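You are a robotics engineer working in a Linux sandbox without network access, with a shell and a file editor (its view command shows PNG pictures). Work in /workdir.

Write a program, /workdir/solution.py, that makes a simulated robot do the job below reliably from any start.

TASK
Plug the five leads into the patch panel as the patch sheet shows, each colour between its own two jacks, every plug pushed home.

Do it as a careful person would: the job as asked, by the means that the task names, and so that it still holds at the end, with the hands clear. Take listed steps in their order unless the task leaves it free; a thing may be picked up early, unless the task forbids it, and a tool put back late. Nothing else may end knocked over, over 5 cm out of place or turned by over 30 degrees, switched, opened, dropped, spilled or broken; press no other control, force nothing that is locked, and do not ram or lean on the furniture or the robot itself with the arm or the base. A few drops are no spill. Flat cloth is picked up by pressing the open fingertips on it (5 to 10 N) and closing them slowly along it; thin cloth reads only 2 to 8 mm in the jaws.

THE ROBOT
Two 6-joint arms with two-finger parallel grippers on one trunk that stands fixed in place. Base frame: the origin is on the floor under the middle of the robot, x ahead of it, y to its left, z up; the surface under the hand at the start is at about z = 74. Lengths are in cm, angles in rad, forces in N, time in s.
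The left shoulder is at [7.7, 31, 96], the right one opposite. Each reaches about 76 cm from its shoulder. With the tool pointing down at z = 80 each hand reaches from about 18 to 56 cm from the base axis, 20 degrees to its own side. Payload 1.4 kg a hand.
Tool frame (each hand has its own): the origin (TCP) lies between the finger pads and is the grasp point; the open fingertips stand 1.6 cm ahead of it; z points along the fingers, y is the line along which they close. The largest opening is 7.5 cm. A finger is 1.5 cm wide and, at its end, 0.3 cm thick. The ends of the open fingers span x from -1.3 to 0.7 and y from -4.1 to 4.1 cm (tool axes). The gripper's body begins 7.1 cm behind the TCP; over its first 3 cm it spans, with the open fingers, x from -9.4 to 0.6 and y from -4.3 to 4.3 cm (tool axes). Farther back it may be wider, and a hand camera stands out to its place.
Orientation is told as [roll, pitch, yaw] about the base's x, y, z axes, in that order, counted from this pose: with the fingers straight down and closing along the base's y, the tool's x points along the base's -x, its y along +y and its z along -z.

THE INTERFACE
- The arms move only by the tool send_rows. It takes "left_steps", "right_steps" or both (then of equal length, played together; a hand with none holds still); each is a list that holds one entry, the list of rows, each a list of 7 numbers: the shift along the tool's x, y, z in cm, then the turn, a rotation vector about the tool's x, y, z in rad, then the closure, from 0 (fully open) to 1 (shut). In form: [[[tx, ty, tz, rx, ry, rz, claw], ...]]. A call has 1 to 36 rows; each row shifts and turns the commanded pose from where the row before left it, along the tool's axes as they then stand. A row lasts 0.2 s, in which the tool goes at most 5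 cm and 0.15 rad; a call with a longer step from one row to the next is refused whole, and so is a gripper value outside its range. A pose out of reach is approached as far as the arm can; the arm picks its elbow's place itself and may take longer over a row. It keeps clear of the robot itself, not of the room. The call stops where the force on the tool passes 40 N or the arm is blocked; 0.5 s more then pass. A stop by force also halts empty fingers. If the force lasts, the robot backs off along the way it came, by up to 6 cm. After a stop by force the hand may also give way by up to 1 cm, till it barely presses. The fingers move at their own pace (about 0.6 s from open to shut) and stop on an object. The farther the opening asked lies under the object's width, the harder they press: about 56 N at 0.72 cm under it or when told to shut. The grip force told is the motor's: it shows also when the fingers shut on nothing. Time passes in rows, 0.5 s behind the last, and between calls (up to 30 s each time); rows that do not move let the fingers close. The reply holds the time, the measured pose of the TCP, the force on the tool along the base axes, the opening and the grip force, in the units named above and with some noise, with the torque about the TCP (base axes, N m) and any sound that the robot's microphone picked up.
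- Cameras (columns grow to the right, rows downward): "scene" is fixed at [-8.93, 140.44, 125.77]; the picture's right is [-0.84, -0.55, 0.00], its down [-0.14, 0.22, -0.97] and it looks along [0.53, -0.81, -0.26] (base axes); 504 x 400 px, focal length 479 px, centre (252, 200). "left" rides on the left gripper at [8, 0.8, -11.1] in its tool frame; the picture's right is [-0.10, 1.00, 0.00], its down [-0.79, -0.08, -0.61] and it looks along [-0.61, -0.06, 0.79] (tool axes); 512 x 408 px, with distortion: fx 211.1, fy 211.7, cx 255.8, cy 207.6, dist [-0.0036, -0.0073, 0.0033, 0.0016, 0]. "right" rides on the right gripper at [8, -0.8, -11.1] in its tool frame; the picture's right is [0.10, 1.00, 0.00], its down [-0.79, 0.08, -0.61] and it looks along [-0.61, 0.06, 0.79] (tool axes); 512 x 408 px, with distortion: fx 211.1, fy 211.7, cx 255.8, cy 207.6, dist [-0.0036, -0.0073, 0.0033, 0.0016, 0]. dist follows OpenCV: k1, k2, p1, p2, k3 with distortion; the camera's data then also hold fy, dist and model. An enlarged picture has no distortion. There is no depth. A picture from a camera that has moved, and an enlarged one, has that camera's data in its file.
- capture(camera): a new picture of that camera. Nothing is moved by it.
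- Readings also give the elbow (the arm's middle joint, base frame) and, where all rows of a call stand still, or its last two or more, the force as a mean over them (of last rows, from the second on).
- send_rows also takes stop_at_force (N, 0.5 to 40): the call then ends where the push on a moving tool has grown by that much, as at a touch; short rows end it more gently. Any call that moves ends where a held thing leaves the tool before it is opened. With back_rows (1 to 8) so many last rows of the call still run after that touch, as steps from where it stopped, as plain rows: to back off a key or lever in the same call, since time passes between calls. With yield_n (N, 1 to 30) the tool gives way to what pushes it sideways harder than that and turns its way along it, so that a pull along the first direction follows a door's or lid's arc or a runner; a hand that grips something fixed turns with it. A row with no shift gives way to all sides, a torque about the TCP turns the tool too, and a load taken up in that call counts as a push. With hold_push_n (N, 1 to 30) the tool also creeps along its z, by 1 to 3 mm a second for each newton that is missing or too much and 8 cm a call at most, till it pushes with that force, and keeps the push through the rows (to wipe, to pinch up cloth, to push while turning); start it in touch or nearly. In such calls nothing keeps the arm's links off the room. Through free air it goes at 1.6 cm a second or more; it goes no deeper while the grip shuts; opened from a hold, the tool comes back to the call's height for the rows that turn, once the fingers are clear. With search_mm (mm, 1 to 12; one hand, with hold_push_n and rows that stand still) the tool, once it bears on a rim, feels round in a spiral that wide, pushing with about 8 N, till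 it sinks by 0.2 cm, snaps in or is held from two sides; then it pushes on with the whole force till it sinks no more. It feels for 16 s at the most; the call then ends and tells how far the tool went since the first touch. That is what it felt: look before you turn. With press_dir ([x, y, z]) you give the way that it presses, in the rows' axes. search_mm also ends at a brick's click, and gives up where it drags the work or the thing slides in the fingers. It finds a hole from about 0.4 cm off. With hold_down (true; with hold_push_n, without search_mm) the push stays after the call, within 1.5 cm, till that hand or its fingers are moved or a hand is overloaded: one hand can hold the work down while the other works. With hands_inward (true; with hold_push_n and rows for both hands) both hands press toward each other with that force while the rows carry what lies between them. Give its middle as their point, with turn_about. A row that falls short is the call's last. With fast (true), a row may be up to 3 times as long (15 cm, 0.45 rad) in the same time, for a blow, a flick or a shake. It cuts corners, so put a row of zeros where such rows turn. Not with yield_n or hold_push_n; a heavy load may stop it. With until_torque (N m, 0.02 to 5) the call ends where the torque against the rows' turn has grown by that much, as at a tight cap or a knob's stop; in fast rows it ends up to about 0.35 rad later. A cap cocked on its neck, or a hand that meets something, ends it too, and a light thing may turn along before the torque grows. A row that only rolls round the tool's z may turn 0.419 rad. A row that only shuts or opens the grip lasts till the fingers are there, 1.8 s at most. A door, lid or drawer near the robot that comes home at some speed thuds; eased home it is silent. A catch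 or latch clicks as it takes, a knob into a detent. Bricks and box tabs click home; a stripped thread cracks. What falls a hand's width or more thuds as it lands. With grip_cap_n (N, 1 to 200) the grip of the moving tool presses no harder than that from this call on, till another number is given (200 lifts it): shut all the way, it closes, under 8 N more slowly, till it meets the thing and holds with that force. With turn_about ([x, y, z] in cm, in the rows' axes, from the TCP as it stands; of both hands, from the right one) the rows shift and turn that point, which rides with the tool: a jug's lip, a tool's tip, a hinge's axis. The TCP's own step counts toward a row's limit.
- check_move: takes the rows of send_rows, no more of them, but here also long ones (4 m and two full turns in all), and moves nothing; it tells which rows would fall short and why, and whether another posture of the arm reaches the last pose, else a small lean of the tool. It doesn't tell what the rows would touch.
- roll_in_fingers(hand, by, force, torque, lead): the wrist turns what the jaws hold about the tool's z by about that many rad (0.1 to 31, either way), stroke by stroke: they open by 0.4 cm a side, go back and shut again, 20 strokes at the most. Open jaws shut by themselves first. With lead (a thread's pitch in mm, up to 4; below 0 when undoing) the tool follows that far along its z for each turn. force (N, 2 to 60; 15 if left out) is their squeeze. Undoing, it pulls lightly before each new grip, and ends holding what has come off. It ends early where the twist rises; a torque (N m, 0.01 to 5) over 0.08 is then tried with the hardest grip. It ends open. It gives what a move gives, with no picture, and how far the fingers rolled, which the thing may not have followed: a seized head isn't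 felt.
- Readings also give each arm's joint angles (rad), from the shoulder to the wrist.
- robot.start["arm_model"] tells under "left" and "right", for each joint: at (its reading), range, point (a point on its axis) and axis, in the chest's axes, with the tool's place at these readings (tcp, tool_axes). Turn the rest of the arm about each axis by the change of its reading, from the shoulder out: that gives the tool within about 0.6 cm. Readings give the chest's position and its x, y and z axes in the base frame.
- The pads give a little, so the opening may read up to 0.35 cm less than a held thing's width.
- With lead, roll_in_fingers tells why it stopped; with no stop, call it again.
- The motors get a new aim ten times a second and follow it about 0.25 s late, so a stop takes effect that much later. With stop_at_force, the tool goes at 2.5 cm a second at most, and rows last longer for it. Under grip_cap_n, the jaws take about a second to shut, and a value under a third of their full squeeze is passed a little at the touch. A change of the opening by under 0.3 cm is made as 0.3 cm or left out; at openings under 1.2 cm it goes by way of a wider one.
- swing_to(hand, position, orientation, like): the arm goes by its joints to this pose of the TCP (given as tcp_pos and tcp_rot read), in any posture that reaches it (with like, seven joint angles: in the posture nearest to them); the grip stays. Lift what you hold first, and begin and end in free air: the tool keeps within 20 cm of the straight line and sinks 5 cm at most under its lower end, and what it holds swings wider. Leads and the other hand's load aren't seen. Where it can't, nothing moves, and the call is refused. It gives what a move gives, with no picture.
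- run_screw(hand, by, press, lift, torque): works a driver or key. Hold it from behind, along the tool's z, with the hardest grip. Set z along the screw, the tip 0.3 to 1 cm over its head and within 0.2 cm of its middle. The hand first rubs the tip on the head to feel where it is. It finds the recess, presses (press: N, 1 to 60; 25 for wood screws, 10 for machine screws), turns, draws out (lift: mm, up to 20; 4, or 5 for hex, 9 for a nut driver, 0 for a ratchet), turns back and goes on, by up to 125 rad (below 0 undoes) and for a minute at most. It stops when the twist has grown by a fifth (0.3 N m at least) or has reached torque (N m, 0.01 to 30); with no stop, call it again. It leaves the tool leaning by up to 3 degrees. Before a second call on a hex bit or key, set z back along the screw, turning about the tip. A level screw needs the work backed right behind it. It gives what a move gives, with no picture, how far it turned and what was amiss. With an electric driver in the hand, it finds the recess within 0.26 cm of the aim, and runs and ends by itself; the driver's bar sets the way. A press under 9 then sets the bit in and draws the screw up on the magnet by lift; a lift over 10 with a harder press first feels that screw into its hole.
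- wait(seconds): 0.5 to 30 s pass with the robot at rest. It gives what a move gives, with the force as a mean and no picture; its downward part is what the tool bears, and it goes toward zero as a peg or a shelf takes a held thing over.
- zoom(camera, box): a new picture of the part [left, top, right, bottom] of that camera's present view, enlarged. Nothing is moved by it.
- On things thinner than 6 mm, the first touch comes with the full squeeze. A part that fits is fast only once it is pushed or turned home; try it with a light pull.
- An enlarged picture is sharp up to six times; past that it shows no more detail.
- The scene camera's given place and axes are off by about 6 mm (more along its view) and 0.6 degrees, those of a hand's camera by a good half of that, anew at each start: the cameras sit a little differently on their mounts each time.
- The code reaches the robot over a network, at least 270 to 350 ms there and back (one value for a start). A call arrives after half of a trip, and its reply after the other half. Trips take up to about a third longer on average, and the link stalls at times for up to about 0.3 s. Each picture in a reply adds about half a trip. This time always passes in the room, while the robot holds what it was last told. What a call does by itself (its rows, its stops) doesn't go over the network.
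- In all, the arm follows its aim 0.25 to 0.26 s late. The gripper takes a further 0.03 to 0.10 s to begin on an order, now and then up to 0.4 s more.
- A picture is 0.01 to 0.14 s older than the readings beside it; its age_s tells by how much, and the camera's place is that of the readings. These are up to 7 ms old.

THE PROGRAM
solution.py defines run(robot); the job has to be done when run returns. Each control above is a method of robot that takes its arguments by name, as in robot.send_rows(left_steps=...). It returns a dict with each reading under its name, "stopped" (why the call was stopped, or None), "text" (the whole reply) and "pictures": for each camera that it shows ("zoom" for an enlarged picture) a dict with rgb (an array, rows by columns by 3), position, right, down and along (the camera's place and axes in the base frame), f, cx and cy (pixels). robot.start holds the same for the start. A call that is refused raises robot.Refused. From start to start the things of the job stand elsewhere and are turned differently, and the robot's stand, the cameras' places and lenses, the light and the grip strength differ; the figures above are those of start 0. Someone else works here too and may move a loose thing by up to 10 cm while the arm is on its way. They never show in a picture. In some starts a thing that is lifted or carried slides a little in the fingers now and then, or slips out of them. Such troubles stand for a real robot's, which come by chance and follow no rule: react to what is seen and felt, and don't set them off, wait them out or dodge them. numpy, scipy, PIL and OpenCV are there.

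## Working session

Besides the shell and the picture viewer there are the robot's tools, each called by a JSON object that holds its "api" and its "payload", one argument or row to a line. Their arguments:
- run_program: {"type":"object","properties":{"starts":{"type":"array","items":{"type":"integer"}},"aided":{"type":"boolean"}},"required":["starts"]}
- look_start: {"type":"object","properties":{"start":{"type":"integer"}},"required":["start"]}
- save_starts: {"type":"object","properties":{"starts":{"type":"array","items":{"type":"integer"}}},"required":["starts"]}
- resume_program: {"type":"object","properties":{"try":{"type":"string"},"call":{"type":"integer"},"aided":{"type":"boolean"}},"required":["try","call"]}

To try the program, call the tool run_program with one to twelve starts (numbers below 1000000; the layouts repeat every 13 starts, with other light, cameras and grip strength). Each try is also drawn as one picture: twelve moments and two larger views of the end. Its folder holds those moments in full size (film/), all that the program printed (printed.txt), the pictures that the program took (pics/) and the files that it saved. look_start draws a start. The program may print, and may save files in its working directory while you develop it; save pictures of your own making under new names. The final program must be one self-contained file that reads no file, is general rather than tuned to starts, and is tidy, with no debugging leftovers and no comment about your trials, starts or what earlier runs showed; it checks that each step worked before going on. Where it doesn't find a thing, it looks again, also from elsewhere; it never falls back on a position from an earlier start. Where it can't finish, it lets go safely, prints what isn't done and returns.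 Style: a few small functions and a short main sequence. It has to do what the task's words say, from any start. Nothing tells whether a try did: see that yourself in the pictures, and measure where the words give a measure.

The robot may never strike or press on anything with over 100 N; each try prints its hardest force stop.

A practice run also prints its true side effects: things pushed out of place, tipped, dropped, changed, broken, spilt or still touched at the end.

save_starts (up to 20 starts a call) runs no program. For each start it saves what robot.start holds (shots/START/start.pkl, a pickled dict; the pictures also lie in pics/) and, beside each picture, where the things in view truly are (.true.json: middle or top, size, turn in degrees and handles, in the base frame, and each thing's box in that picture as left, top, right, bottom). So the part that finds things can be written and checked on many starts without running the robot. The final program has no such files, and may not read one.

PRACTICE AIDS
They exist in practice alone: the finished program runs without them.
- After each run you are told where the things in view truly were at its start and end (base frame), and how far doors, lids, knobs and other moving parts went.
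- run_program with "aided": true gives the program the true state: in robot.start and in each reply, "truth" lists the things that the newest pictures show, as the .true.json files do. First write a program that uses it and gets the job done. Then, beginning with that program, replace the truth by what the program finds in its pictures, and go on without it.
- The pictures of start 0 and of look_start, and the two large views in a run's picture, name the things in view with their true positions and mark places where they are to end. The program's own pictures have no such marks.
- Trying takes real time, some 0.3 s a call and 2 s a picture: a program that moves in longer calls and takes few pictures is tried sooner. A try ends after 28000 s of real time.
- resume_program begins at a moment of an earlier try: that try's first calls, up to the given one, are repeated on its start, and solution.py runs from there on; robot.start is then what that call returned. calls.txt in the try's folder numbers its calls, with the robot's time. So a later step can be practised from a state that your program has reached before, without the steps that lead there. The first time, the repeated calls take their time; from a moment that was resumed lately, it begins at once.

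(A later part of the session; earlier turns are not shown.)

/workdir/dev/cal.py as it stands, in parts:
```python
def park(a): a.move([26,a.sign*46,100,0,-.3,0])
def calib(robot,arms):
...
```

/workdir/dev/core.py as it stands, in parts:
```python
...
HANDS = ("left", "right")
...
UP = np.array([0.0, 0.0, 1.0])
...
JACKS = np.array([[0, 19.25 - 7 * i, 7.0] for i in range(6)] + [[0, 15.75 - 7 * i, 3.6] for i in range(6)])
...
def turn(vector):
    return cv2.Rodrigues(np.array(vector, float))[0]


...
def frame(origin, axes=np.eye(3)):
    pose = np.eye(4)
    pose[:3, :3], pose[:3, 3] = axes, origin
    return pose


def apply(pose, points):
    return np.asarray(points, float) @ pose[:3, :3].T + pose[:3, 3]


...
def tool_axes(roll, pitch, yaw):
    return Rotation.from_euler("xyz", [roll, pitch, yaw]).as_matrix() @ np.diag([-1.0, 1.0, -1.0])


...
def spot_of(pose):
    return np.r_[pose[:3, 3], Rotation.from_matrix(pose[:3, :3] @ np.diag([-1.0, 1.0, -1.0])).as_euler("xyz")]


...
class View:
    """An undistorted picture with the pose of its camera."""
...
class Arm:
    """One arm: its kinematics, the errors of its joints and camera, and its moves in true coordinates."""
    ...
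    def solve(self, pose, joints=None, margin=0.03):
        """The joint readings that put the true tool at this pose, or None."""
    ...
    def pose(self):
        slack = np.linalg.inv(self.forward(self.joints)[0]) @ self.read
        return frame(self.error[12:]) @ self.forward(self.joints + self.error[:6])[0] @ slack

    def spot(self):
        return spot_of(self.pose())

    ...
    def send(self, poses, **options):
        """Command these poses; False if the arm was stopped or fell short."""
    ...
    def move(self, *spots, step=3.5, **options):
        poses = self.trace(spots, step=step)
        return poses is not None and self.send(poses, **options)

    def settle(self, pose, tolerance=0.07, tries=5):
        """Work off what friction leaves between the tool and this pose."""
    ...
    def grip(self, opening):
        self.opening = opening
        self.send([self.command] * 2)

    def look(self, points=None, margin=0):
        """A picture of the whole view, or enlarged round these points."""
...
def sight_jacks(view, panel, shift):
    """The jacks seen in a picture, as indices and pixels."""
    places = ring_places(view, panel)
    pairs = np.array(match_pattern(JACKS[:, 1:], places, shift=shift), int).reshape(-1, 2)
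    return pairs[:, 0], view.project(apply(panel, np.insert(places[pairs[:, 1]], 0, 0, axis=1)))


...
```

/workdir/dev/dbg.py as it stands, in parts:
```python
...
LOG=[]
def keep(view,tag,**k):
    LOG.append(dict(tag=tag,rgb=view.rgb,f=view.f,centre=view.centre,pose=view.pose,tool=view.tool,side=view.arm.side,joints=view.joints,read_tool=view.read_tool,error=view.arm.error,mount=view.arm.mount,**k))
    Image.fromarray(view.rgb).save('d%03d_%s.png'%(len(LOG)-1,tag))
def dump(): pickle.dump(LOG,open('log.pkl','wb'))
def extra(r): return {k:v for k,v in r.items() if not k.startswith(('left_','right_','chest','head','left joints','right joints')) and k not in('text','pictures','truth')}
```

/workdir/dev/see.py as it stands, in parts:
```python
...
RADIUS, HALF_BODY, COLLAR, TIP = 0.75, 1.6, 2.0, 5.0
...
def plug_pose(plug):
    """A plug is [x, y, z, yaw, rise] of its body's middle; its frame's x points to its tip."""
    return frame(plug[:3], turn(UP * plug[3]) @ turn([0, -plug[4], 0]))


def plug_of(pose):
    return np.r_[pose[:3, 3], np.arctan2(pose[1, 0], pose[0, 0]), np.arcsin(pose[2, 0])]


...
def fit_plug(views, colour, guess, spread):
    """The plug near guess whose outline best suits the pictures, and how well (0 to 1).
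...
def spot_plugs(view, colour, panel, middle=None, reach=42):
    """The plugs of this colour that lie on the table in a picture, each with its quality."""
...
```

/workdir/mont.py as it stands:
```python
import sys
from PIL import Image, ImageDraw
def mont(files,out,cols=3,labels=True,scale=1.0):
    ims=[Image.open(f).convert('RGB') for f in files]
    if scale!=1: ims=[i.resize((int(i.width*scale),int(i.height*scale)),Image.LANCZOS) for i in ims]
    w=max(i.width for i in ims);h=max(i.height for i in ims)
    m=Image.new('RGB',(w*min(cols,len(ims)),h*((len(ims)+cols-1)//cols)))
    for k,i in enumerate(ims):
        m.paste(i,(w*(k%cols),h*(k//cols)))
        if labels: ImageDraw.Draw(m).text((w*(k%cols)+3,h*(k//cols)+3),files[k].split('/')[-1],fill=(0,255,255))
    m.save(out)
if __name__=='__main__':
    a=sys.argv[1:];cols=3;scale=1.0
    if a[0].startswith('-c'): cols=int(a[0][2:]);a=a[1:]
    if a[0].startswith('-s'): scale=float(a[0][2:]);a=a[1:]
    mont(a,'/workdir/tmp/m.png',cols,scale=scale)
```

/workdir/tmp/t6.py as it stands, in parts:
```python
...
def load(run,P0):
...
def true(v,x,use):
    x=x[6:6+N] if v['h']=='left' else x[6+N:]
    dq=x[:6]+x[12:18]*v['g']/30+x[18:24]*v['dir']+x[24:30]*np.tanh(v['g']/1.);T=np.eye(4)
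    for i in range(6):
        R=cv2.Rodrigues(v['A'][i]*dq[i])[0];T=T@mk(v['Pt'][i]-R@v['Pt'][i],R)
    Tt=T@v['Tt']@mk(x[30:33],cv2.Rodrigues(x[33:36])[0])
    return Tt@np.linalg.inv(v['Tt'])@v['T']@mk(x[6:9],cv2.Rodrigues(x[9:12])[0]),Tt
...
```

```bash
cd /workdir; cat dev/see.py dev/dbg.py dev/cal.py dev/e4.py dev/e5.py; cat tmp/ld.py tmp/t12.py; ls runs shots
```

```text
HUES = {"red": 0, "yellow": 50, "green": 130, "blue": 215}
COLOURS = [*HUES, "white"]
RADIUS, HALF_BODY, COLLAR, TIP = 0.75, 1.6, 2.0, 5.0


def likeness(rgb, grey, colour):
    """How much each pixel looks like a lead of this colour; a lead stands out by about 0.3."""
    balanced = (rgb / (grey / grey.mean())).astype(np.float32) + 4
    if colour == "white":
        return np.log(balanced.min(-1))
    hue, saturation, value = np.moveaxis(cv2.cvtColor(balanced, cv2.COLOR_RGB2HSV), -1, 0)
    off = np.abs((hue - HUES[colour] + 180) % 360 - 180) / (18 if colour in ("red", "yellow") else 35)
    return np.minimum(saturation, 0.6) * np.clip(1.8 - off, 0, 1) * np.clip(value / 40, 0, 1)


def plug_pose(plug):
    """A plug is [x, y, z, yaw, rise] of its body's middle; its frame's x points to its tip."""
    return frame(plug[:3], turn(UP * plug[3]) @ turn([0, -plug[4], 0]))


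def plug_of(pose):
    return np.r_[pose[:3, 3], np.arctan2(pose[1, 0], pose[0, 0]), np.arcsin(pose[2, 0])]


def outline(plugs, eye):
    """Points on the outline of these plugs' coloured part as seen from eye, and their outward directions."""
    def unit(vectors):
        return vectors / np.linalg.norm(vectors, axis=-1, keepdims=True)

    yaw, rise = plugs[:, 3], plugs[:, 4]
    axis = np.stack([np.cos(yaw) * np.cos(rise), np.sin(yaw) * np.cos(rise), np.sin(rise)], -1)
    sight = eye - plugs[:, :3]
    ahead = (sight * axis).sum(1, keepdims=True)
    near = unit(sight - ahead * axis)
    side, onward = np.cross(axis, near), unit(np.cross(np.cross(sight, axis), sight))
    rim = RADIUS / np.linalg.norm(sight - ahead * axis, axis=1, keepdims=True)
    rear = np.where(ahead < -HALF_BODY, -near, near)
    points, normals = [], []
    for s in (-1, 1):
        for t, r in [(t, RADIUS) for t in np.linspace(-1.3, 1.4, 7)] + [(-2.2, 0.37), (-2.6, 0.32)]:
            points.append(t * axis + r * (s * np.sqrt(np.maximum(1 - rim ** 2, 0)) * side + rim * near))
            normals.append(s * side)
        for a in (0.12, 0.4, 0.7, 1.0):
            points.append(HALF_BODY * axis + RADIUS * (np.cos(a) * near + s * np.sin(a) * side))
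            normals.append(unit(onward + 0.5 * s * np.sin(a) * side))
        for a in (0.85, 1.0, 1.15):
            points.append(-(HALF_BODY - 0.04) * axis + 0.69 * (np.cos(a) * rear + s * np.sin(a) * side))
            normals.append(unit(0.7 * s * side - onward))
    return plugs[:, None, :3] + np.stack(points, 1), np.stack(normals, 1)


def fit_plug(views, colour, guess, spread):
    """The plug near guess whose outline best suits the pictures, and how well (0 to 1).

    spread is the doubt along, across and above the plug and of its yaw and rise.
    """
    images = [cv2.GaussianBlur(likeness(v.rgb, v.arm.grey, colour), (0, 0), 0.7) for v in views]
    pixel = max(np.linalg.norm(v.pose[:3, 3] - guess[:3]) / v.f for v in views)
    basis = np.diag(np.array(spread, float))
    basis[:3, :3] = basis[:3, :3] @ turn(UP * guess[3]).T

    def quality(steps, band):
        total = 0
        for view, image in zip(views, images):
            points, normals = outline(guess + steps @ basis, view.pose[:3, 3])
            inner, outer = (view.sample(points + s * band * normals, image) for s in (-1, 1))
            total = total + np.tanh((inner - outer) / 0.2).mean(1)
        return total / len(views)

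    random, mean, cover = np.random.default_rng(0), np.zeros(5), np.eye(5)
    for band in np.geomspace(0.4, max(0.03, 1.2 * pixel), 14):
        steps = random.multivariate_normal(mean, cover, 600)
        best = steps[np.argsort(0.004 * (steps ** 2).sum(1) - quality(steps, band))[:50]]
        mean, cover = best.mean(0), 0.4 * cover + 1.1 * np.cov(best.T)
    return guess + mean @ basis, quality(mean[None], max(0.12, 1.6 * pixel))[0]


def hidden_by_panel(eye, points, panel):
    """Which points lie in or behind the panel or the sheet's stand, seen from eye."""
    inverse = np.linalg.inv(panel)
    start, sight = apply(inverse, eye), (points - eye) @ inverse[:3, :3].T + 1e-9
    hidden = np.zeros(points.shape[:-1], bool)
    for low, high in (PANEL_BOX, SHEET_BOX):
        a, b = (low - start) / sight, (high - start) / sight
        hidden |= np.minimum(a, b).max(-1) < np.minimum(np.maximum(a, b).min(-1), 1)
    return hidden


PANEL_BOX = np.array([[-0.3, -24.4, -1], [10.2, 24.4, 11.3]])
SHEET_BOX = np.array([[15.0, -23.0, -1], [40.0, 23.0, 38.0]])
CELL = 0.2


def table_grid(middle, reach, height):
    steps = np.arange(-reach, reach, CELL)
    return np.stack(np.broadcast_arrays(middle[0] + steps[None], middle[1] + steps[:, None], TABLE + height), -1)


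def in_sight(view, points, panel):
    eye, uv = view.pose[:3, 3], view.project(points)
    steep = eye[2] - points[..., 2] > 0.45 * np.linalg.norm(points - eye, axis=-1)
    inside = (uv > 1).all(-1) & (uv < np.array(view.rgb.shape[1::-1]) - 2).all(-1)
    return steep & inside & ~hidden_by_panel(eye, points, panel)


def top_view(view, grid, panel, colour):
    """A map over grid of how surely a lead of this colour lies there (0 to 1)."""
    seen = in_sight(view, grid, panel)
    rgb = view.sample(grid)
    image = likeness(rgb, view.arm.grey, colour)
    if colour == "white":
        ground = cv2.morphologyEx(cv2.GaussianBlur(image, (0, 0), 1), cv2.MORPH_CLOSE, np.ones((5, 5)))
        ground = cv2.morphologyEx(ground, cv2.MORPH_OPEN, cv2.getStructuringElement(cv2.MORPH_ELLIPSE, (19, 19)))
        return seen * np.clip((image - ground - 0.06) / 0.14, 0, 1)
    return seen * np.clip((image - 0.15) / 0.17, 0, 1)


def plug_stencil(yaw):
    """Weights that respond to a plug's coloured part lying at this yaw, on the map."""
    y, x = np.mgrid[-22:23, -22:23] * CELL
    along, across = x * np.cos(yaw) + y * np.sin(yaw), np.abs(y * np.cos(yaw) - x * np.sin(yaw))
    parts = [(1.0, (np.abs(along) < 1.5) & (across < 0.7)), (0.3, (along < -1.9) & (along > -3.6) & (across < 0.25)),
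             (-0.6, (np.abs(along) < 2.2) & (across > 1.2) & (across < 1.7)), (-0.4, (along > 2.3) & (along < 4) & (across < 0.8))]
    return sum(weight * part / part.sum() for weight, part in parts).astype(np.float32)


def spot_plugs(view, colour, panel, middle=None, reach=42):
    """The plugs of this colour that lie on the table in a picture, each with its quality."""
    grid = table_grid(view.tool[:3, 3] if middle is None else middle, reach, RADIUS)
    image = top_view(view, grid, panel, colour).astype(np.float32)
    yaws = np.linspace(-np.pi, np.pi, 24, endpoint=False)
    scores = np.array([cv2.filter2D(image, -1, plug_stencil(yaw), borderType=cv2.BORDER_CONSTANT) for yaw in yaws])
    found = []
    for column, row, _ in sorted(peaks(scores.max(0), 4, 0.5), key=lambda p: -p[2])[:6]:
        row, column = round(row), round(column)
        yaw = yaws[scores[:, row, column].argmax()]
        plug, quality = max((fit_plug([view], colour, np.r_[grid[row, column], yaw + flip, 0], [0.6, 0.3, 0.05, 0.2, 0.03])
                             for flip in (0, np.pi)), key=lambda fit: fit[1])
        if all(np.linalg.norm(plug[:2] - other[:2]) > 1.3 for other, _ in found):
            found.append((plug, quality))
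    return found
import pickle
from PIL import Image
np.set_printoptions(precision=2, suppress=True, linewidth=200)
LOG=[]
def keep(view,tag,**k):
    LOG.append(dict(tag=tag,rgb=view.rgb,f=view.f,centre=view.centre,pose=view.pose,tool=view.tool,side=view.arm.side,joints=view.joints,read_tool=view.read_tool,error=view.arm.error,mount=view.arm.mount,**k))
    Image.fromarray(view.rgb).save('d%03d_%s.png'%(len(LOG)-1,tag))
def dump(): pickle.dump(LOG,open('log.pkl','wb'))
def extra(r): return {k:v for k,v in r.items() if not k.startswith(('left_','right_','chest','head','left joints','right joints')) and k not in('text','pictures','truth')}
def park(a): a.move([26,a.sign*46,100,0,-.3,0])
def calib(robot,arms):
    for a in arms: park(a)
    panel=panel_frame(48,8,0);S=[]
    for a in arms:
        s=a.sign
        for k,(x,y,z,r,p,w) in enumerate([(34,2,94,0,-.6,0),(38,0,86,0,-.75,0),(38,14,88,-.2,-.7,-.5),(36,-2,88,.2,-.7,.35),(38,8,97,.3,-.4,0),(36,2,97,-.3,-.4,0),(33,20,96,0,-.5,-.6),(41,10,82,0,-.7,0),(30,12,86,0,0,0)]):
            ok=a.move([x,panel[1,3]+s*y,z,s*r,p,s*w])
            if k==8:
                v=a.look(apply(a.pose(),OPEN_TIPS),20);px=sight_fingertips(v);keep(v,'tips',px=px)
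                if px is not None: S.append((v,None,px))
                continue
            v=a.look();i,px=sight_jacks(v,panel,99 if not S else 4.5);print(a.side,k,ok,len(i),end='; ');keep(v,'cal',i=i,px=px)
            if len(i)>5:
                S.append((v,i,px))
                if k<2: panel=calibrate(arms,S,panel)
        panel=calibrate(arms,S,panel)
        a.move([32,panel[1,3]+s*12,97,0,-.3,0]);park(a)
    for a in arms: print('\n',np.degrees(a.error[:6]),a.error[6:9],np.degrees(a.error[9:12]),a.error[12:],panel[:3,3],panel[1,0])
    return panel
def park(a): a.move([26,a.sign*46,100,0,-.3,0])
def calib(robot,arms):
    for a in arms: park(a)
    panel=panel_frame(48,8,0);S=[]
    for a in arms:
        s=a.sign
        for k,(x,y,z,r,p,w) in enumerate([(34,2,94,0,-.6,0),(38,0,86,0,-.75,0),(38,14,88,-.2,-.7,-.5),(36,-8,88,.2,-.7,.45),(38,8,97,.3,-.4,0),(38,-4,97,-.3,-.4,0),(33,20,96,0,-.5,-.6),(41,10,82,0,-.7,0)]):
            ok=a.move([x,panel[1,3]+s*y,z,s*r,p,s*w])
            v=a.look();i,px=sight_jacks(v,panel,99 if not S else 4.5);print(a.side,k,ok,len(i),extra(a.reply));keep(v,'cal',i=i,px=px)
            if len(i)>5:
                S.append((v,i,px))
                if k<2: panel=calibrate(arms,S,panel)
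        panel=calibrate(arms,S,panel)
        a.move([36,panel[1,3]+s*10,95,0,-.5,0]);park(a)
    return panel
def plugs(robot,col):
    r=robot.capture(camera='scene')
    return [t for t in r['truth'] if t['name']==col+' jack plug']
def run(robot):
    arms=[Arm(robot,h) for h in HANDS];L,R=arms
    panel=calib(robot,arms)
    P=-.7
    t=min(plugs(robot,'green'),key=lambda t:-t['centre'][1]);yaw=np.radians(t['yaw']+90);print(t)
    G=np.array([.1,0,1.0])  # grip point in tool
    a=L;Rt=tool_axes(0,P,yaw)
    g=np.array(t['centre'])-1.3*heading(yaw);g[2]=0
    tcp=g-Rt@G;tcp[2]=TABLE+.1-(Rt@FINGERTIP)[2];spot=np.r_[tcp,0,P,yaw]
    a.opening=3.6
    print(a.move(spot+[0,0,12,0,0,0],spot+[0,0,3,0,0,0]),a.settle(tool_pose(spot+[0,0,3,0,0,0])),a.spot()-spot)
    keep(a.look(g+[0,0,74.7],45),'above')
    T=a.command.copy()
    a.send([frame([0,0,-.5*i])@T for i in range(1,9)],stop_at_force=4);print(a.spot()-spot,a.force,extra(a.reply))
    keep(a.look(g+[0,0,74.7],30),'down')
    a.grip(0);print(a.spot()-spot,a.force,a.width,a.reply['left_finger_force'])
    keep(a.look(g+[0,0,74.7],30),'shut')
    held=np.linalg.inv(a.pose())@frame(np.r_[g[:2],74.75],turn(UP*yaw))
    held[1,3]=0
    a.move(spot+[0,0,8,0,0,0]);keep(a.look(apply(a.pose(),G),30),'lift')
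    def at(j,gap): return panel@frame(JACKS[j]-[5.2+gap,0,0])@np.linalg.inv(held)
    s=spot_of(at(6,1.5))
    print(a.move([36,tcp[1],84,0,P,0],[36,s[1],84,0,P,0],s-[4,0,0,0,0,0],s,step=2.5),extra(a.reply))
    for i in range(5):
        print('err',(np.linalg.inv(at(6,1.5))@a.pose())[:3,3],np.degrees(a.spot()-s)[3:]);a.settle(at(6,1.5),tries=1,tolerance=.02)
    keep(a.look(),'prewide');keep(a.look(apply(a.pose(),G),30),'pre')
    print(R.move([38,s[1]-17,88,0,-.75,1.3]));keep(R.look(apply(panel,JACKS[6])-[3,0,0],60),'side')
    T=a.command.copy()
    a.send([frame(panel[:3,0]*.25*i)@T for i in range(1,13)],stop_at_force=5);print(a.spot()-s,a.force,extra(a.reply))
    keep(R.look(apply(panel,JACKS[6])-[3,0,0],60),'side2')
    d=a.command[:3,:3].T@panel[:3,0]
    a.send([a.command]*10,hold_push_n=25,search_mm=4,press_dir=[float(v) for v in d]);print(a.spot()-s,a.force,extra(a.reply));print(a.reply['text'])
    keep(R.look(apply(panel,JACKS[6])-[3,0,0],60),'side3');keep(a.look(apply(a.pose(),G),30),'in')
    a.command=a.read;a.grip(0);a.grip(2.5);print(a.spot()-s)
    a.move(a.spot()+[-3,0,3,0,0,0],a.spot()+[-6,0,12,0,0,0])
    keep(R.look(apply(panel,JACKS[6])-[3,0,0],60),'side4');keep(R.look(),'side5');print(plugs(robot,'green'))
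    dump()
def truth(robot,T):
    for t in robot.capture(camera='scene')['truth']: add(T,t)
def add(T,t):
    if 'plug' in t['name'] and not any(np.allclose(t['centre'],u['centre'],atol=.3) for u in T): T.append(t)
def run(robot):
    arms=[Arm(robot,h) for h in HANDS];L,R=arms
    panel=calib(robot,arms);T=[]
    for a in arms:
        s=a.sign
        for k,sp in enumerate([(54,panel[1,3]+s*38,98,0,-.1,0),(42,panel[1,3]+s*36,98,0,0,0),(39,panel[1,3]+s*10,98,0,0,0)]):
            ok=a.move(sp);keep(a.look(),'survey',panel=panel,ok=ok)
            for t in robot.capture(camera=a.side)['truth']: add(T,t)
        if s>0:
            a.move([32,panel[1,3],100,0,-1.15,0]);keep(a.look(),'sheetwide',panel=panel);keep(a.look(apply(panel,[[26,-22,36],[26,22,18]]),10),'sheet',panel=panel)
        park(a)
    for a in arms:
        n=0
        for t in T:
            c=np.array(t['centre']);yaw=wrap(np.radians(t['yaw']+90))
            col=t['name'].split()[0]
            if (col in('red','yellow'))!=(a is R) and col!='white': continue
            if col!='white' and any(e.get('t',{}).get('name')==t['name'] for e in LOG): continue
            for dz,p in((12,-.25),(9,-.7)):
                sp=np.r_[c-(1 if p<-.5 else -3)*heading(yaw)+UP*(dz+2),0,p,yaw]
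                here=a.spot();hi=sp.copy();hi[2]=96;here[2]=96
                if a.trace([here,hi,sp]) is None: print('no reach',a.side,col,p);continue
                ok=a.move(sp) if np.linalg.norm(sp[:2]-here[:2])<6 else a.move(here,hi,sp)
                keep(a.look(c,55),'close',t=t,panel=panel,ok=ok)
        here=a.spot();here[2]=97;a.move(here);park(a)
    LOG.append(dict(tag='truth',T=T,panel=panel,start={k:v for k,v in robot.start.items()}))
    dump()
import pickle,sys,glob
from PIL import Image
def loadlog(run):
    L=pickle.load(open(f'/workdir/runs/{run}/log.pkl','rb'));out=[]
    for e in L:
        v=View.__new__(View);v.__dict__.update(e);out.append(v)
    return out
def tile(ims,cols,out='/workdir/tmp/a.png',scale=1):
    h=max(i.shape[0] for i in ims);w=max(i.shape[1] for i in ims);rows=(len(ims)+cols-1)//cols
    m=np.zeros((rows*h,cols*w,3),np.uint8)
    for k,i in enumerate(ims):
        if i.ndim==2: i=np.dstack([i]*3)
        m[k//cols*h:k//cols*h+i.shape[0],k%cols*w:k%cols*w+i.shape[1]]=np.clip(i,0,255)
    if scale!=1: m=cv2.resize(m,None,fx=scale,fy=scale,interpolation=cv2.INTER_AREA)
    Image.fromarray(m).save(out)
np.set_printoptions(precision=2,suppress=True,linewidth=200)
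exec(open('dev/core.py').read());exec(open('dev/see.py').read());exec(open('tmp/ld.py').read())
import time
class A: pass
ims=[]
for run in sys.argv[1:]:
    L=loadlog(run);T=L[-1].T
    for h in HANDS:
        a=A();a.grey=np.median([v for v in L if v.tag=='tips' and v.side==h][0].rgb[:200].reshape(-1,3),0)
        for v in L[:-1]:
            if v.side==h: v.arm=a
    for v in L:
        if v.tag=='survey' and v.ok or v.tag=='close':
            t0=time.time();s='';im=v.rgb.copy()
            for col in COLOURS if v.tag=='survey' else [v.t['name'].split()[0]]:
                for p,q in spot_plugs(v,col,v.panel,*(() if v.tag=='survey' else (v.t['centre'],8))):
                    c=apply(plug_pose(p),[1.1,0,0]);tt=[t for t in T if t['name'].startswith(col)];t=min(tt,key=lambda t:np.linalg.norm(c-t['centre']))
                    d=c-t['centre'];dy=(np.degrees(p[3])-t['yaw'])%180-90
                    s+=f' {col[0]} {q:.2f} '+(f'({d[0]:.1f},{d[1]:.1f},{dy:.0f})' if np.linalg.norm(d)<2.5 else f'FALSE({c[0]:.0f},{c[1]:.0f})')
                    cv2.line(im,*[tuple(int(k) for k in u) for u in v.project(apply(plug_pose(p),[[0,0,0],[5,0,0]]))],(255,0,255))
            print(run[-3:],v.tag,v.side[0],'%.1fs'%(time.time()-t0),s)
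            if v.tag=='survey': ims.append(im)
tile(ims[:12],4,scale=.75)
runs:
002_start1
003_start2
004_start0
004_start2
004_start7
005_start2
006_start2
007_start10
007_start2
007_start6
007_start8

shots:
0
1
10
11
12
2
3
4
5
6
7
8
9
```

View /workdir/start0/pics/000_scene.png

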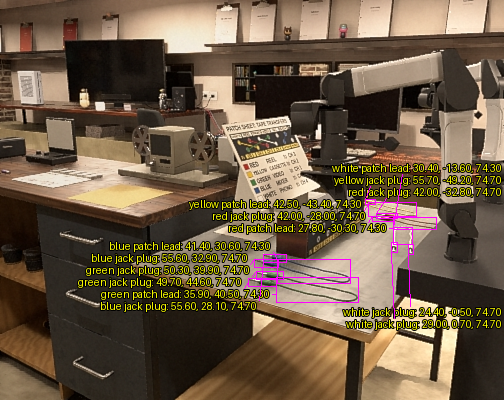

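```bash
cd /workdir; ls shots/2 shots/2/pics runs/007_start2 | head -80; python3 - <<'E'
import json,glob
for s in range(13):
    T={}
    for f in sorted(glob.glob(f'shots/{s}/pics/*.true.json')):
        d=json.load(open(f))
        d=d if isinstance(d,list) else d.get('things',d)
        for t in d:
            k=(t['name'],tuple(round(v) for v in t.get('centre',t.get('top',[0,0,0]))))
            T[k]=t
    print(s, '; '.join(f"{k[0].split()[0]}{'' if 'plug' in k[0] else '/'+k[0]} {k[1][0]},{k[1][1]} {t.get('yaw',0)+90:.0f}" for k,t in sorted(T.items()) if 'plug' in k[0]))
print(set(k[0] for k in T))
E
```

```text
runs/007_start2:
calls.txt
d000_cal.png
d001_cal.png
d002_cal.png
d003_cal.png
d004_cal.png
d005_cal.png
d006_cal.png
d007_cal.png
d008_tips.png
d009_cal.png
d010_cal.png
d011_cal.png
d012_cal.png
d013_cal.png
d014_cal.png
d015_cal.png
d016_cal.png
d017_tips.png
d018_survey.png
d019_survey.png
d020_survey.png
d021_sheetwide.png
d022_sheet.png
d023_survey.png
d024_survey.png
d025_survey.png
d026_close.png
d027_close.png
d028_close.png
d029_close.png
d030_close.png
d031_close.png
d032_close.png
d033_close.png
d034_close.png
film
film.png
log.pkl
pics
printed.txt
solution.py

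shots/2:
pics
start.pkl

shots/2/pics:
000_left.json
000_left.png
000_left.true.json
000_right.json
000_right.png
000_right.true.json
000_scene.json
000_scene.png
000_scene.true.json
0 blue 56,28 0; blue 56,33 0; green 50,40 7; green 50,45 7; red 42,-33 0; red 42,-28 0; white 24,0 105; white 29,1 105; yellow 56,-49 -14; yellow 57,-45 -14
1 blue 41,32 35; blue 44,28 35; green 48,48 -37; green 51,52 -37; red 60,-32 12; red 61,-36 12; white 30,21 124; white 34,24 124; yellow 49,-35 18; yellow 50,-40 18
2 blue 39,40 25; blue 41,36 25; green 59,41 -3; green 59,45 -3; red 43,-26 1; red 43,-21 1; white 26,10 128; white 30,13 128; yellow 56,-32 37; yellow 59,-36 37
3 blue 43,35 12; blue 44,30 12; green 49,50 7; green 50,46 7; red 58,-36 -7; white 36,6 103; white 40,8 103; yellow 50,-42 27; yellow 52,-46 26
4 blue 54,40 5; blue 55,35 6; green 39,46 30; green 42,43 26; red 52,-30 -19; red 53,-25 -19; white 24,17 117; white 28,19 117; yellow 47,-39 27; yellow 49,-43 27
5 blue 55,37 -5; blue 55,42 -5; green 48,47 -27; green 50,52 -27; red 55,-29 7; white 29,11 121; white 33,14 121; yellow 43,-33 33; yellow 45,-37 33
6 blue 40,30 -28; blue 43,34 -28; green 49,58 28; green 51,54 28; red 41,-14 226; red 43,-18 198; white 24,7 -65; white 29,8 269; yellow 42,-33 24; yellow 43,-37 24
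7 blue 39,32 -22; blue 41,36 -22; green 55,42 -24; green 57,46 -24; red 54,-29 27; red 56,-34 27; white 38,22 103; white 43,23 103; yellow 54,-41 27; yellow 56,-45 27
8 blue 53,35 -23; blue 54,38 -21; green 58,52 35; green 61,48 37; red 37,-20 -36; red 40,-16 -36; white 37,13 252; white 39,12 229; yellow 55,-45 -23; yellow 57,-41 -23
9 blue 42,30 -8; blue 42,34 -8; green 43,42 -10; green 44,46 -10; red 56,-30 -22; white 24,24 105; white 29,25 105; yellow 44,-42 -13; yellow 45,-38 -13
10 blue 39,36 21; blue 40,31 21; green 58,45 -13; green 59,50 -13; red 59,-34 5; white 29,5 89; white 34,5 89; yellow 49,-36 30; yellow 51,-41 29
11 blue 42,33 -3; blue 42,38 -3; green 48,48 -15; green 49,52 -15; red 57,-31 -1; white 29,24 71; white 33,22 71; yellow 55,-42 17; yellow 57,-46 17
12 blue 58,38 -16; blue 60,43 -16; green 46,46 7; green 47,42 7; red 38,-15 33; red 40,-19 33; white 33,22 120; white 38,25 120; yellow 57,-34 -4
{'yellow jack plug', 'blue jack plug', 'blue patch lead', 'red patch lead', 'yellow patch lead', 'green jack plug', 'red jack plug', 'green patch lead', 'white patch lead', 'white jack plug'}
```

```bash
cd /workdir; python3 mont.py -c3 -s0.9 runs/007_start2/d018_survey.png runs/007_start2/d019_survey.png runs/007_start2/d020_survey.png runs/007_start2/d023_survey.png runs/007_start2/d024_survey.png runs/007_start2/d025_survey.png runs/007_start2/d021_sheetwide.png runs/007_start2/d022_sheet.png runs/007_start2/d001_cal.png; cat runs/007_start2/printed.txt | head -30
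```

```text
left 0 True 12; left 1 True 12; left 2 True 12; left 3 True 12; left 4 True 12; left 5 True 12; left 6 True 11; left 7 True 11; right 0 True 12; right 1 True 12; right 2 True 12; right 3 False 12; right 4 False 12; right 5 True 12; right 6 True 9; right 7 True 11; 
 [-0.29  0.74  0.07 -0.43 -2.61  0.44] [-0.25  0.44 -0.08] [0.31 0.5  0.06] [-0.11  0.72  0.33] [47.66  8.99 74.  ] -0.004928166660656862

 [-0.2   0.66 -0.2   3.11  0.81 -0.08] [0.2  0.54 0.44] [0.01 0.14 0.2 ] [ 0.67  0.35 -0.1 ] [47.66  8.99 74.  ] -0.004928166660656862
no reach left green -0.25
no reach left white -0.25
no reach left white -0.7
no reach left white -0.25
no reach left white -0.7
no reach right yellow -0.25
no reach right white -0.25
```

View /workdir/tmp/m.png

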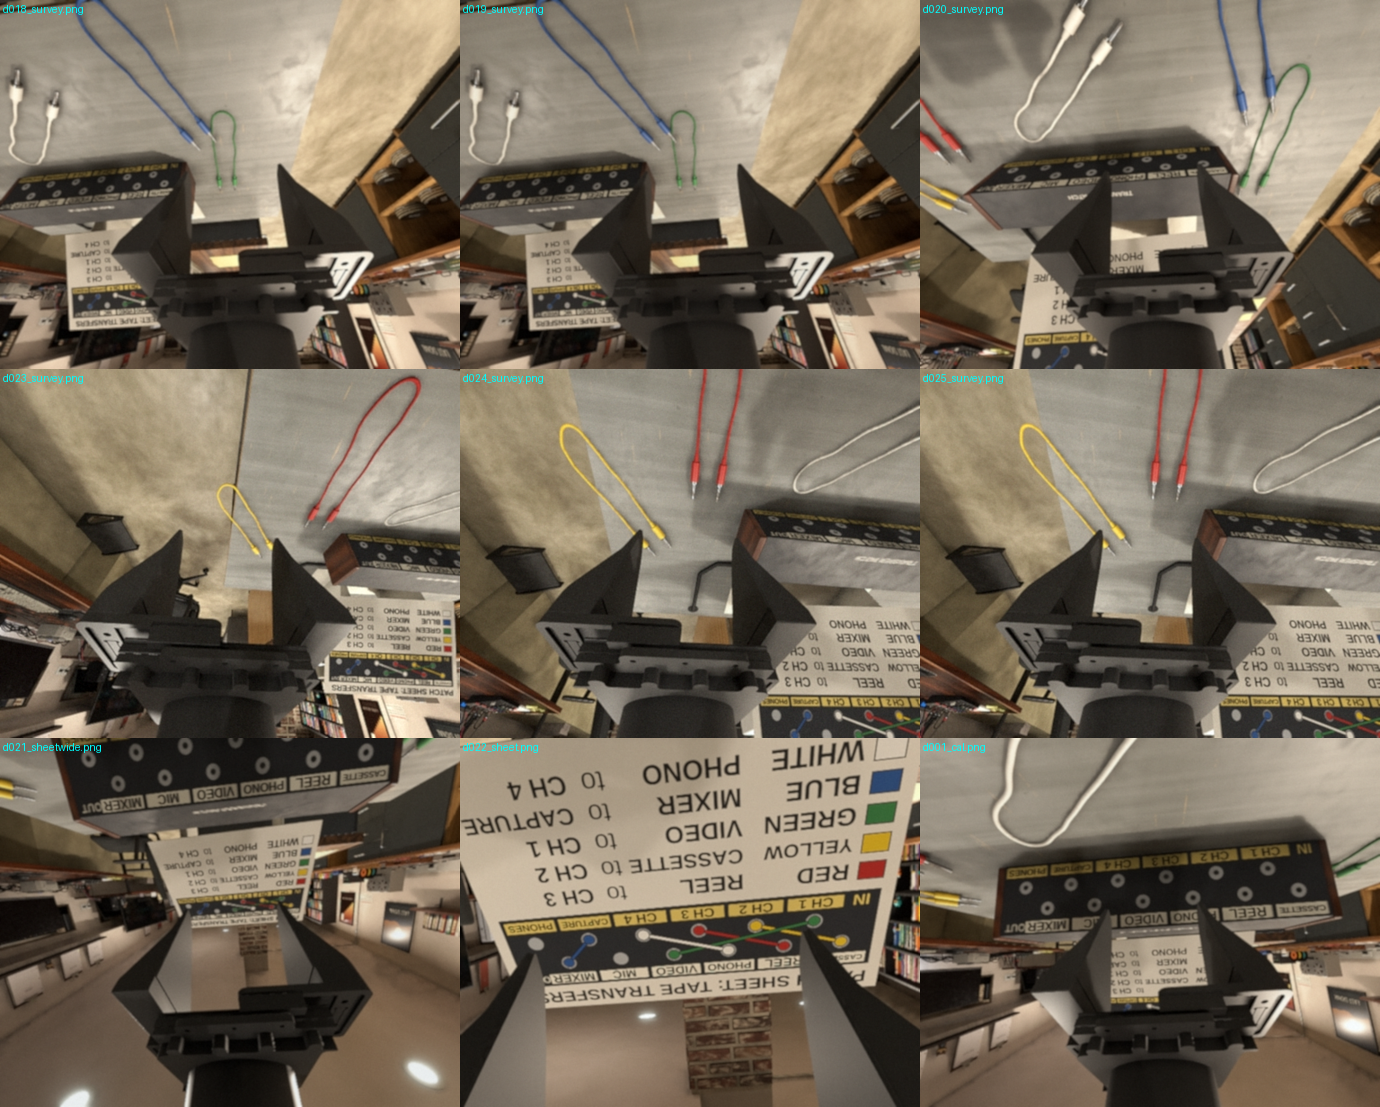

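```bash
cd /workdir; cat > tmp/t13.py <<'E'
exec(open('dev/core.py').read());exec(open('dev/see.py').read());exec(open('tmp/ld.py').read())
class Rb: pass
rb=Rb();rb.start=pickle.load(open('shots/0/start.pkl','rb'))
L,R=[Arm(rb,h) for h in HANDS]
print(R.limits, R.zero, R.points)
for pitch in (-.7,-.55,-.4):
  print('pitch',pitch)
  for z in (77.6,81):
    for roll in (0,.2,.4,.6,.8,1.0,1.2):
        ok=[]
        for y in range(-10,36):
            held=frame([-1,0,.93],tool_axes(0,pitch,0))
            good=True
            for gap in (0,5,10):
                P=frame([48-2-gap,y,z],turn([roll,0,0]))@held
                j=R.solve(P,R.joints+[.8,0,0,0,0,0])
                good&=j is not None
            if good: ok.append(y)
        print(' z',z,'roll',roll,(min(ok),max(ok)) if ok else None, spot_of(P)[3:], P[:3,2])
E
python3 tmp/t13.py; grep -h "^ \[" runs/00[3-6]*/printed.txt | head -20
```

```text
[[-2.58  3.02]
 [-1.54  2.06]
 [ 0.03  3.05]
 [-1.54  1.54]
 [ 0.03  3.11]
 [-2.06  2.06]] [-0.64  0.08  1.65  1.4   1.58 -0.63] [[  5.98 -30.02  91.91]
 [  7.59 -31.21  96.  ]
 [  9.22 -32.41 122.32]
 [ 29.45 -47.35 124.34]
 [ 32.7  -49.76 116.99]
 [ 29.55 -47.46 113.41]]
pitch -0.7
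 z 77.6 roll 0 (-10, 16) [ 0.  -0.7  0. ] [ 0.64  0.   -0.76]
 z 77.6 roll 0.2 (-10, 21) [ 0.26 -0.68 -0.17] [ 0.64  0.15 -0.75]
 z 77.6 roll 0.4 (-10, 25) [ 0.5  -0.64 -0.32] [ 0.64  0.3  -0.7 ]
 z 77.6 roll 0.6 (-10, 29) [ 0.73 -0.56 -0.44] [ 0.64  0.43 -0.63]
 z 77.6 roll 0.8 (-10, 32) [ 0.93 -0.47 -0.54] [ 0.64  0.55 -0.53]
 z 77.6 roll 1.0 (-7, 34) [ 1.11 -0.36 -0.62] [ 0.64  0.64 -0.41]
 z 77.6 roll 1.2 (9, 35) [ 1.28 -0.24 -0.67] [ 0.64  0.71 -0.28]
 z 81 roll 0 (-10, 16) [ 0.  -0.7  0. ] [ 0.64  0.   -0.76]
 z 81 roll 0.2 (-10, 20) [ 0.26 -0.68 -0.17] [ 0.64  0.15 -0.75]
 z 81 roll 0.4 (-10, 25) [ 0.5  -0.64 -0.32] [ 0.64  0.3  -0.7 ]
 z 81 roll 0.6 (-10, 29) [ 0.73 -0.56 -0.44] [ 0.64  0.43 -0.63]
 z 81 roll 0.8 (-10, 32) [ 0.93 -0.47 -0.54] [ 0.64  0.55 -0.53]
 z 81 roll 1.0 (-10, 35) [ 1.11 -0.36 -0.62] [ 0.64  0.64 -0.41]
 z 81 roll 1.2 (5, 35) [ 1.28 -0.24 -0.67] [ 0.64  0.71 -0.28]
pitch -0.55
 z 77.6 roll 0 (-10, 14) [ 0.   -0.55  0.  ] [ 0.52  0.   -0.85]
 z 77.6 roll 0.2 (-10, 18) [ 0.23 -0.54 -0.12] [ 0.52  0.17 -0.84]
 z 77.6 roll 0.4 (-10, 23) [ 0.46 -0.5  -0.23] [ 0.52  0.33 -0.79]
 z 77.6 roll 0.6 (-10, 27) [ 0.68 -0.45 -0.33] [ 0.52  0.48 -0.7 ]
 z 77.6 roll 0.8 (-10, 31) [ 0.88 -0.37 -0.41] [ 0.52  0.61 -0.59]
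 z 77.6 roll 1.0 (-10, 33) [ 1.07 -0.29 -0.48] [ 0.52  0.72 -0.46]
 z 77.6 roll 1.2 (4, 35) [ 1.25 -0.19 -0.52] [ 0.52  0.79 -0.31]
 z 81 roll 0 (-10, 13) [ 0.   -0.55  0.  ] [ 0.52  0.   -0.85]
 z 81 roll 0.2 (-10, 18) [ 0.23 -0.54 -0.12] [ 0.52  0.17 -0.84]
 z 81 roll 0.4 (-10, 23) [ 0.46 -0.5  -0.23] [ 0.52  0.33 -0.79]
 z 81 roll 0.6 (-10, 27) [ 0.68 -0.45 -0.33] [ 0.52  0.48 -0.7 ]
 z 81 roll 0.8 (-10, 31) [ 0.88 -0.37 -0.41] [ 0.52  0.61 -0.59]
 z 81 roll 1.0 (-10, 34) [ 1.07 -0.29 -0.48] [ 0.52  0.72 -0.46]
 z 81 roll 1.2 (-10, 35) [ 1.25 -0.19 -0.52] [ 0.52  0.79 -0.31]
pitch -0.4
 z 77.6 roll 0 (-10, 11) [ 0.  -0.4  0. ] [ 0.39  0.   -0.92]
 z 77.6 roll 0.2 (-10, 16) [ 0.22 -0.39 -0.08] [ 0.39  0.18 -0.9 ]
 z 77.6 roll 0.4 (-10, 21) [ 0.43 -0.37 -0.16] [ 0.39  0.36 -0.85]
 z 77.6 roll 0.6 (-10, 25) [ 0.64 -0.33 -0.23] [ 0.39  0.52 -0.76]
 z 77.6 roll 0.8 (-10, 29) [ 0.84 -0.27 -0.29] [ 0.39  0.66 -0.64]
 z 77.6 roll 1.0 (-10, 32) [ 1.04 -0.21 -0.34] [ 0.39  0.78 -0.5 ]
 z 77.6 roll 1.2 (-10, 33) [ 1.23 -0.14 -0.38] [ 0.39  0.86 -0.33]
 z 81 roll 0 (-10, 10) [ 0.  -0.4  0. ] [ 0.39  0.   -0.92]
 z 81 roll 0.2 (-10, 15) [ 0.22 -0.39 -0.08] [ 0.39  0.18 -0.9 ]
 z 81 roll 0.4 (-10, 20) [ 0.43 -0.37 -0.16] [ 0.39  0.36 -0.85]
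 z 81 roll 0.6 (-10, 25) [ 0.64 -0.33 -0.23] [ 0.39  0.52 -0.76]
 z 81 roll 0.8 (-10, 29) [ 0.84 -0.27 -0.29] [ 0.39  0.66 -0.64]
 z 81 roll 1.0 (-10, 32) [ 1.04 -0.21 -0.34] [ 0.39  0.78 -0.5 ]
 z 81 roll 1.2 (-10, 34) [ 1.23 -0.14 -0.38] [ 0.39  0.86 -0.33]
```

```bash
cd /workdir
cat > dev/e6.py <<'E'
GRIP=np.array([.1,0,1.0])
def hold(pitch,back=.4):
    axes=tool_axes(0,pitch,0)
    return frame([-back,0,0]-axes@GRIP,axes)   # tool in plug frame
def tp(robot,col,cam='scene'):
    return [(t['centre'],t['yaw']+90) for t in robot.capture(camera=cam).get('truth',[]) if t['name']==col+' jack plug']
def find(a,col,panel,spot):
    print('survey',a.move(spot));v=a.look();keep(v,'survey',panel=panel);out=[]
    for p,q in spot_plugs(v,col,panel):
        z=a.look(p[:3],30);keep(z,'verify',panel=panel)
        p2,q2=max((fit_plug([z],col,p+[0,0,0,f,0],[.4,.3,.05,.15,.03]) for f in(0,np.pi)),key=lambda f:f[1]);print(p,round(q,2),p2,round(q2,2))
        if q2>.8: out.append(p2)
    return out
def pick(a,col,p,pitch,panel):
    a.opening=4.5;views=[]
    for h in (8,3):
        T=frame(UP*h)@plug_pose(p*[1,1,1,1,0])@hold(pitch);print('hover',a.move(spot_of(T)),a.settle(T,.1,3))
        views.append(a.look(p[:3],45));keep(views[-1],'hover',panel=panel)
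        p,q=fit_plug(views,col,p,[.6,.6,.05 if h==8 else .3,.1,.03]);print(p,q);a.opening=2.6
    G=plug_pose(p*[1,1,1,1,0])@hold(pitch)
    T=frame(UP*2)@G;a.settle(T,.06,4)
    C=a.command
    a.send([frame(-UP*i*.5)@C for i in range(1,5)]);print('down',(np.linalg.inv(plug_pose(p))@a.pose()@np.r_[GRIP,1]),a.force)
    keep(a.look(p[:3],45),'down')
    a.grip(0);print('shut',a.width,a.reply[a.side+'_finger_force'],a.force,(np.linalg.inv(plug_pose(p))@a.pose()@np.r_[GRIP,1]))
    v=a.look(p[:3],45);keep(v,'shut');p2,q=fit_plug([v],col,p,[.3,.3,.2,.1,.05]);print('shutfit',p2,q)
    held=np.linalg.inv(plug_pose(p))@a.pose();held[1,3]=0
    a.move(a.spot()+[0,0,7,0,0,0]);print('lift',a.width)
    return held
def run(robot):
    arms=[Arm(robot,h) for h in HANDS];L,R=arms
    panel=calib(robot,arms);c=panel[1,3]
    for a in arms: a.grey=np.median([e for e in LOG if e['tag']=='tips' and e['side']==a.side][0]['rgb'][:200].reshape(-1,3),0)
    col='green';a=L
    for j in (6,3):
        ps=find(a,col,panel,[46,44,92,0,-.2,0]);print(tp(robot,col))
        if not ps: break
        held=pick(a,col,min(ps,key=lambda p:p[1]),-.7,panel)
        def at(gap): return panel@frame(JACKS[j]-[TIP+gap,0,0])@held
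        s=spot_of(at(1.5));h=a.spot()
        print(a.move([35,h[1],86,0,-.7,0],step=2.5),extra(a.reply));keep(View(robot.zoom(camera='right',box=[0,0,512,408])['pictures']['zoom'],R),'x')
        print(a.move([35,s[1],86,0,-.7,0],s+[-3,0,0,0,0,0],s,step=2.5),extra(a.reply),a.width)
        print(a.settle(at(1.5),.05),(np.linalg.inv(at(1.5))@a.pose())[:3,3])
        v=a.look();keep(v,'prewide',panel=panel,held=held,j=j);print('rings',sight_jacks(v,panel,2)[0])
        v=a.look(apply(a.pose(),GRIP),35);keep(v,'pre',panel=panel,held=held,j=j)
        g=plug_of(a.pose()@np.linalg.inv(held));print('inhand',g,*fit_plug([v],col,g,[.3,.15,.2,.03,.08]))
        J=apply(panel,JACKS[j])
        print(R.move([38,min(s[1]-20,0),88,0,-.75,1.3]));keep(R.look(J-[3,0,0],40),'side')
        T=a.command.copy()
        a.send([frame(panel[:3,0]*.5*i)@T for i in range(1,6)],stop_at_force=6);print('touch',a.spot()-s,a.force,extra(a.reply))
        keep(R.look(J-[3,0,0],40),'side2')
        d=a.command[:3,:3].T@panel[:3,0]
        a.send([a.command]*10,hold_push_n=28,search_mm=4,press_dir=[float(v) for v in d]);print('search',a.spot()-s,a.force,extra(a.reply));print(a.reply['text'])
        keep(R.look(J-[3,0,0],40),'side3');keep(a.look(apply(a.pose(),GRIP),35),'in',panel=panel,held=held,j=j)
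        a.command=a.read;a.grip(0);a.grip(2.4);print('open',a.spot()-s)
        a.move(a.spot()+[-1,0,4,0,0,0],a.spot()+[-5,0,12,0,0,0])
        keep(R.look(J-[3,0,0],40),'side4');keep(R.look(),'side5');print(tp(robot,col));a.opening=7.5
        park(R)
    dump()
E
cat dev/core.py dev/see.py dev/dbg.py dev/cal.py dev/e6.py > solution.py
```

```text
(no output)
```

{"api": "run_program", "payload": {
  "starts": [0],
  "aided": true
}}

```text
start 0: the program ran to its end; ended at 141 s after 91 calls; force stops 0; side effects: none; picture: runs/008_start0/film.png
truly, at the start (base frame, cm): red patch lead middle [27.8, -30.3, 74.3]; red jack plug middle [42.0, -28.0, 74.7], turned -90.0 degrees; red jack plug middle [42.0, -32.8, 74.7], turned -90.0 degrees; yellow patch lead middle [42.5, -43.4, 74.3]; yellow jack plug middle [56.8, -44.6, 74.7], turned -104.0 degrees; yellow jack plug middle [55.7, -49.2, 74.7], turned -104.0 degrees; green patch lead middle [35.9, 40.5, 74.3]; green jack plug middle [49.7, 44.6, 74.7], turned -83.0 degrees; green jack plug middle [50.3, 39.9, 74.7], turned -83.0 degrees; blue patch lead middle [41.4, 30.6, 74.3]; blue jack plug middle [55.6, 32.9, 74.7], turned -90.0 degrees; blue jack plug middle [55.6, 28.1, 74.7], turned -90.0 degrees; white patch lead middle [30.4, -13.6, 74.3]; white jack plug middle [24.4, -0.5, 74.7], turned 15.0 degrees; white jack plug middle [29.0, 0.7, 74.7], turned 15.0 degrees
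truly, at the end (base frame, cm): red patch lead middle [27.8, -30.3, 74.3]; red jack plug middle [42.0, -28.0, 74.7], turned -90.0 degrees; red jack plug middle [42.0, -32.8, 74.7], turned -90.0 degrees; yellow patch lead middle [42.5, -43.4, 74.3]; yellow jack plug middle [56.8, -44.6, 74.7], turned -104.0 degrees; yellow jack plug middle [55.7, -49.2, 74.7], turned -104.0 degrees; green patch lead middle [31.8, 24.8, 75.0]; green jack plug middle [41.0, 41.6, 74.7], turned -43.0 degrees; green jack plug middle [45.9, 14.7, 77.8], turned -90.0 degrees; blue patch lead middle [41.4, 30.6, 74.3]; blue jack plug middle [55.6, 32.9, 74.7], turned -90.0 degrees; blue jack plug middle [55.6, 28.1, 74.7], turned -90.0 degrees; white patch lead middle [30.4, -13.6, 74.3]; white jack plug middle [24.4, -0.5, 74.7], turned 15.0 degrees; white jack plug middle [29.0, 0.7, 74.7], turned 15.0 degrees
0.09] [ 0.35 -0.16 -0.31] [ 0.7  -0.83  0.41] [47.58 -1.17 74.  ] 0.002289517004264939

 [ 1.13  0.35  0.03 -0.7   2.27  3.34] [ 0.11  0.18 -0.38] [0.16 0.46 0.14] [-0.4  -0.44  0.05] [47.58 -1.17 74.  ] 0.002289517004264939
survey True
[48.26 39.67 74.75  0.14 -0.  ] 0.92 [48.28 39.66 74.67  0.11 -0.06] 0.96
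[47.68 44.38 74.75  0.13 -0.  ] 0.92 [47.7  44.38 74.69  0.12 -0.06] 0.96
[37.6  37.79 74.75 -2.94  0.  ] 0.43 [38.7  37.8  74.72  0.12  0.02] 0.29
[38.08 43.85 74.74 -3.22  0.  ] 0.46 [39.27 43.96 74.74 -3.12  0.01] 0.37
[40.55 43.93 74.75  0.15  0.  ] 0.39 [39.3  43.96 74.75  3.17  0.  ] 0.36
[([49.7, 44.6, 74.7], 7.0), ([50.3, 39.9, 74.7], 7.0)]
hover True True
[48.41 39.64 74.63  0.12 -0.05] 0.964122
hover True True
[48.71 39.67 74.37  0.13 -0.01] 0.9336444
down [-0.2   0.18  0.41  1.  ] [0.7 0.3 1.9]
shut 1.37 56.1 [0.2 0.4 1.2] [-0.18  0.12  0.42  1.  ]
shutfit [48.76 39.75 74.41  0.13  0.  ] 0.7066504
lift 1.37
True {'stopped': None, 'time_s': 95.0}
True {'stopped': None, 'time_s': 100.0} 1.37
True [0.01 0.01 0.04]
rings [ 2  3  4  7  8  9 10]
inhand [41.05 14.57 77.56  0.   -0.  ] [40.21 14.58 77.66 -0.03 -0.25] 0.84875786
True
touch [ 2.23  0.2  -0.11  0.    0.01  0.01] [-1.4  0.5  0.5] {'stopped': None, 'time_s': 111.8}
search [ 4.01  0.41  0.21  0.05  0.12 -0.04] [-11.6  -2.1  -2.3] {'stopped': None, 'time_s': 125.5, 'the left tool went since the first touch': [0.78, 0.01, 0.17]}
time_s: 125.5
left_tcp_pos: [44.58, 14.45, 79.68]
left_tcp_rot: [-0.051, -0.641, 0.035]
left_force: [-11.6, -2.1, -2.3]
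left_mean force: [-12.32, -0.18, 2.31]
left_ft_torque: [0.01, -0.09, 0.12]
left_gripper_width: 1.37
left_finger_force: 55.4
left_joint angles: [0.435, 0.454, 0.0, 2.154, -0.072, 1.798, 0.38]
left_elbow: [18.3, 24.3, 119.69]
right_tcp_pos: [38.29, -5.51, 88.44]
right_tcp_rot: [-0.014, -0.766, 1.349]
right_force: [-1.6, -0.8, 0.8]
right_mean force: [-1.02, -0.62, 0.19]
right_ft_torque: [-0.01, 0.06, -0.03]
right_gripper_width: 7.5
right_finger_force: 0.0
right_joint angles: [0.497, 0.236, 0.0, 2.07, 0.262, 1.031, -0.684]
right_elbow: [13.18, -26.08, 121.7]
left joints allow a turn about the tool's z of: [2.443, -1.571]
the left tool went since the first touch: [0.78, 0.01, 0.17]
chest position: [-0.02, -0.02, 96.0]
chest axes: [[1.0, 0.0, 0.0002], [0.0, 1.0, 0.0], [-0.0002, 0.0, 1.0]]
open [ 5.77  0.52  1.11  0.05  0.05 -0.03]
[([41.0, 41.6, 74.7], 47.0), ([45.9, 14.7, 77.8], 0.0)]
survey True
[([41.0, 41.6, 74.7], 47.0), ([45.9, 14.7, 77.8], 0.0)]
```

```bash
cd /workdir; ls runs/008_start0; python3 mont.py -c4 -s0.8 runs/008_start0/d018* runs/008_start0/d02[4-9]* runs/008_start0/d03*
```

```text
calls.txt
d000_cal.png
d001_cal.png
d002_cal.png
d003_cal.png
d004_cal.png
d005_cal.png
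d006_cal.png
d007_cal.png
d008_tips.png
d009_cal.png
d010_cal.png
d011_cal.png
d012_cal.png
d013_cal.png
d014_cal.png
d015_cal.png
d016_cal.png
d017_tips.png
d018_survey.png
d019_verify.png
d020_verify.png
d021_verify.png
d022_verify.png
d023_verify.png
d024_hover.png
d025_hover.png
d026_down.png
d027_shut.png
d028_x.png
d029_prewide.png
d030_pre.png
d031_side.png
d032_side2.png
d033_side3.png
d034_in.png
d035_side4.png
d036_side5.png
d037_survey.png
film
film.png
log.pkl
pics
printed.txt
solution.py
```

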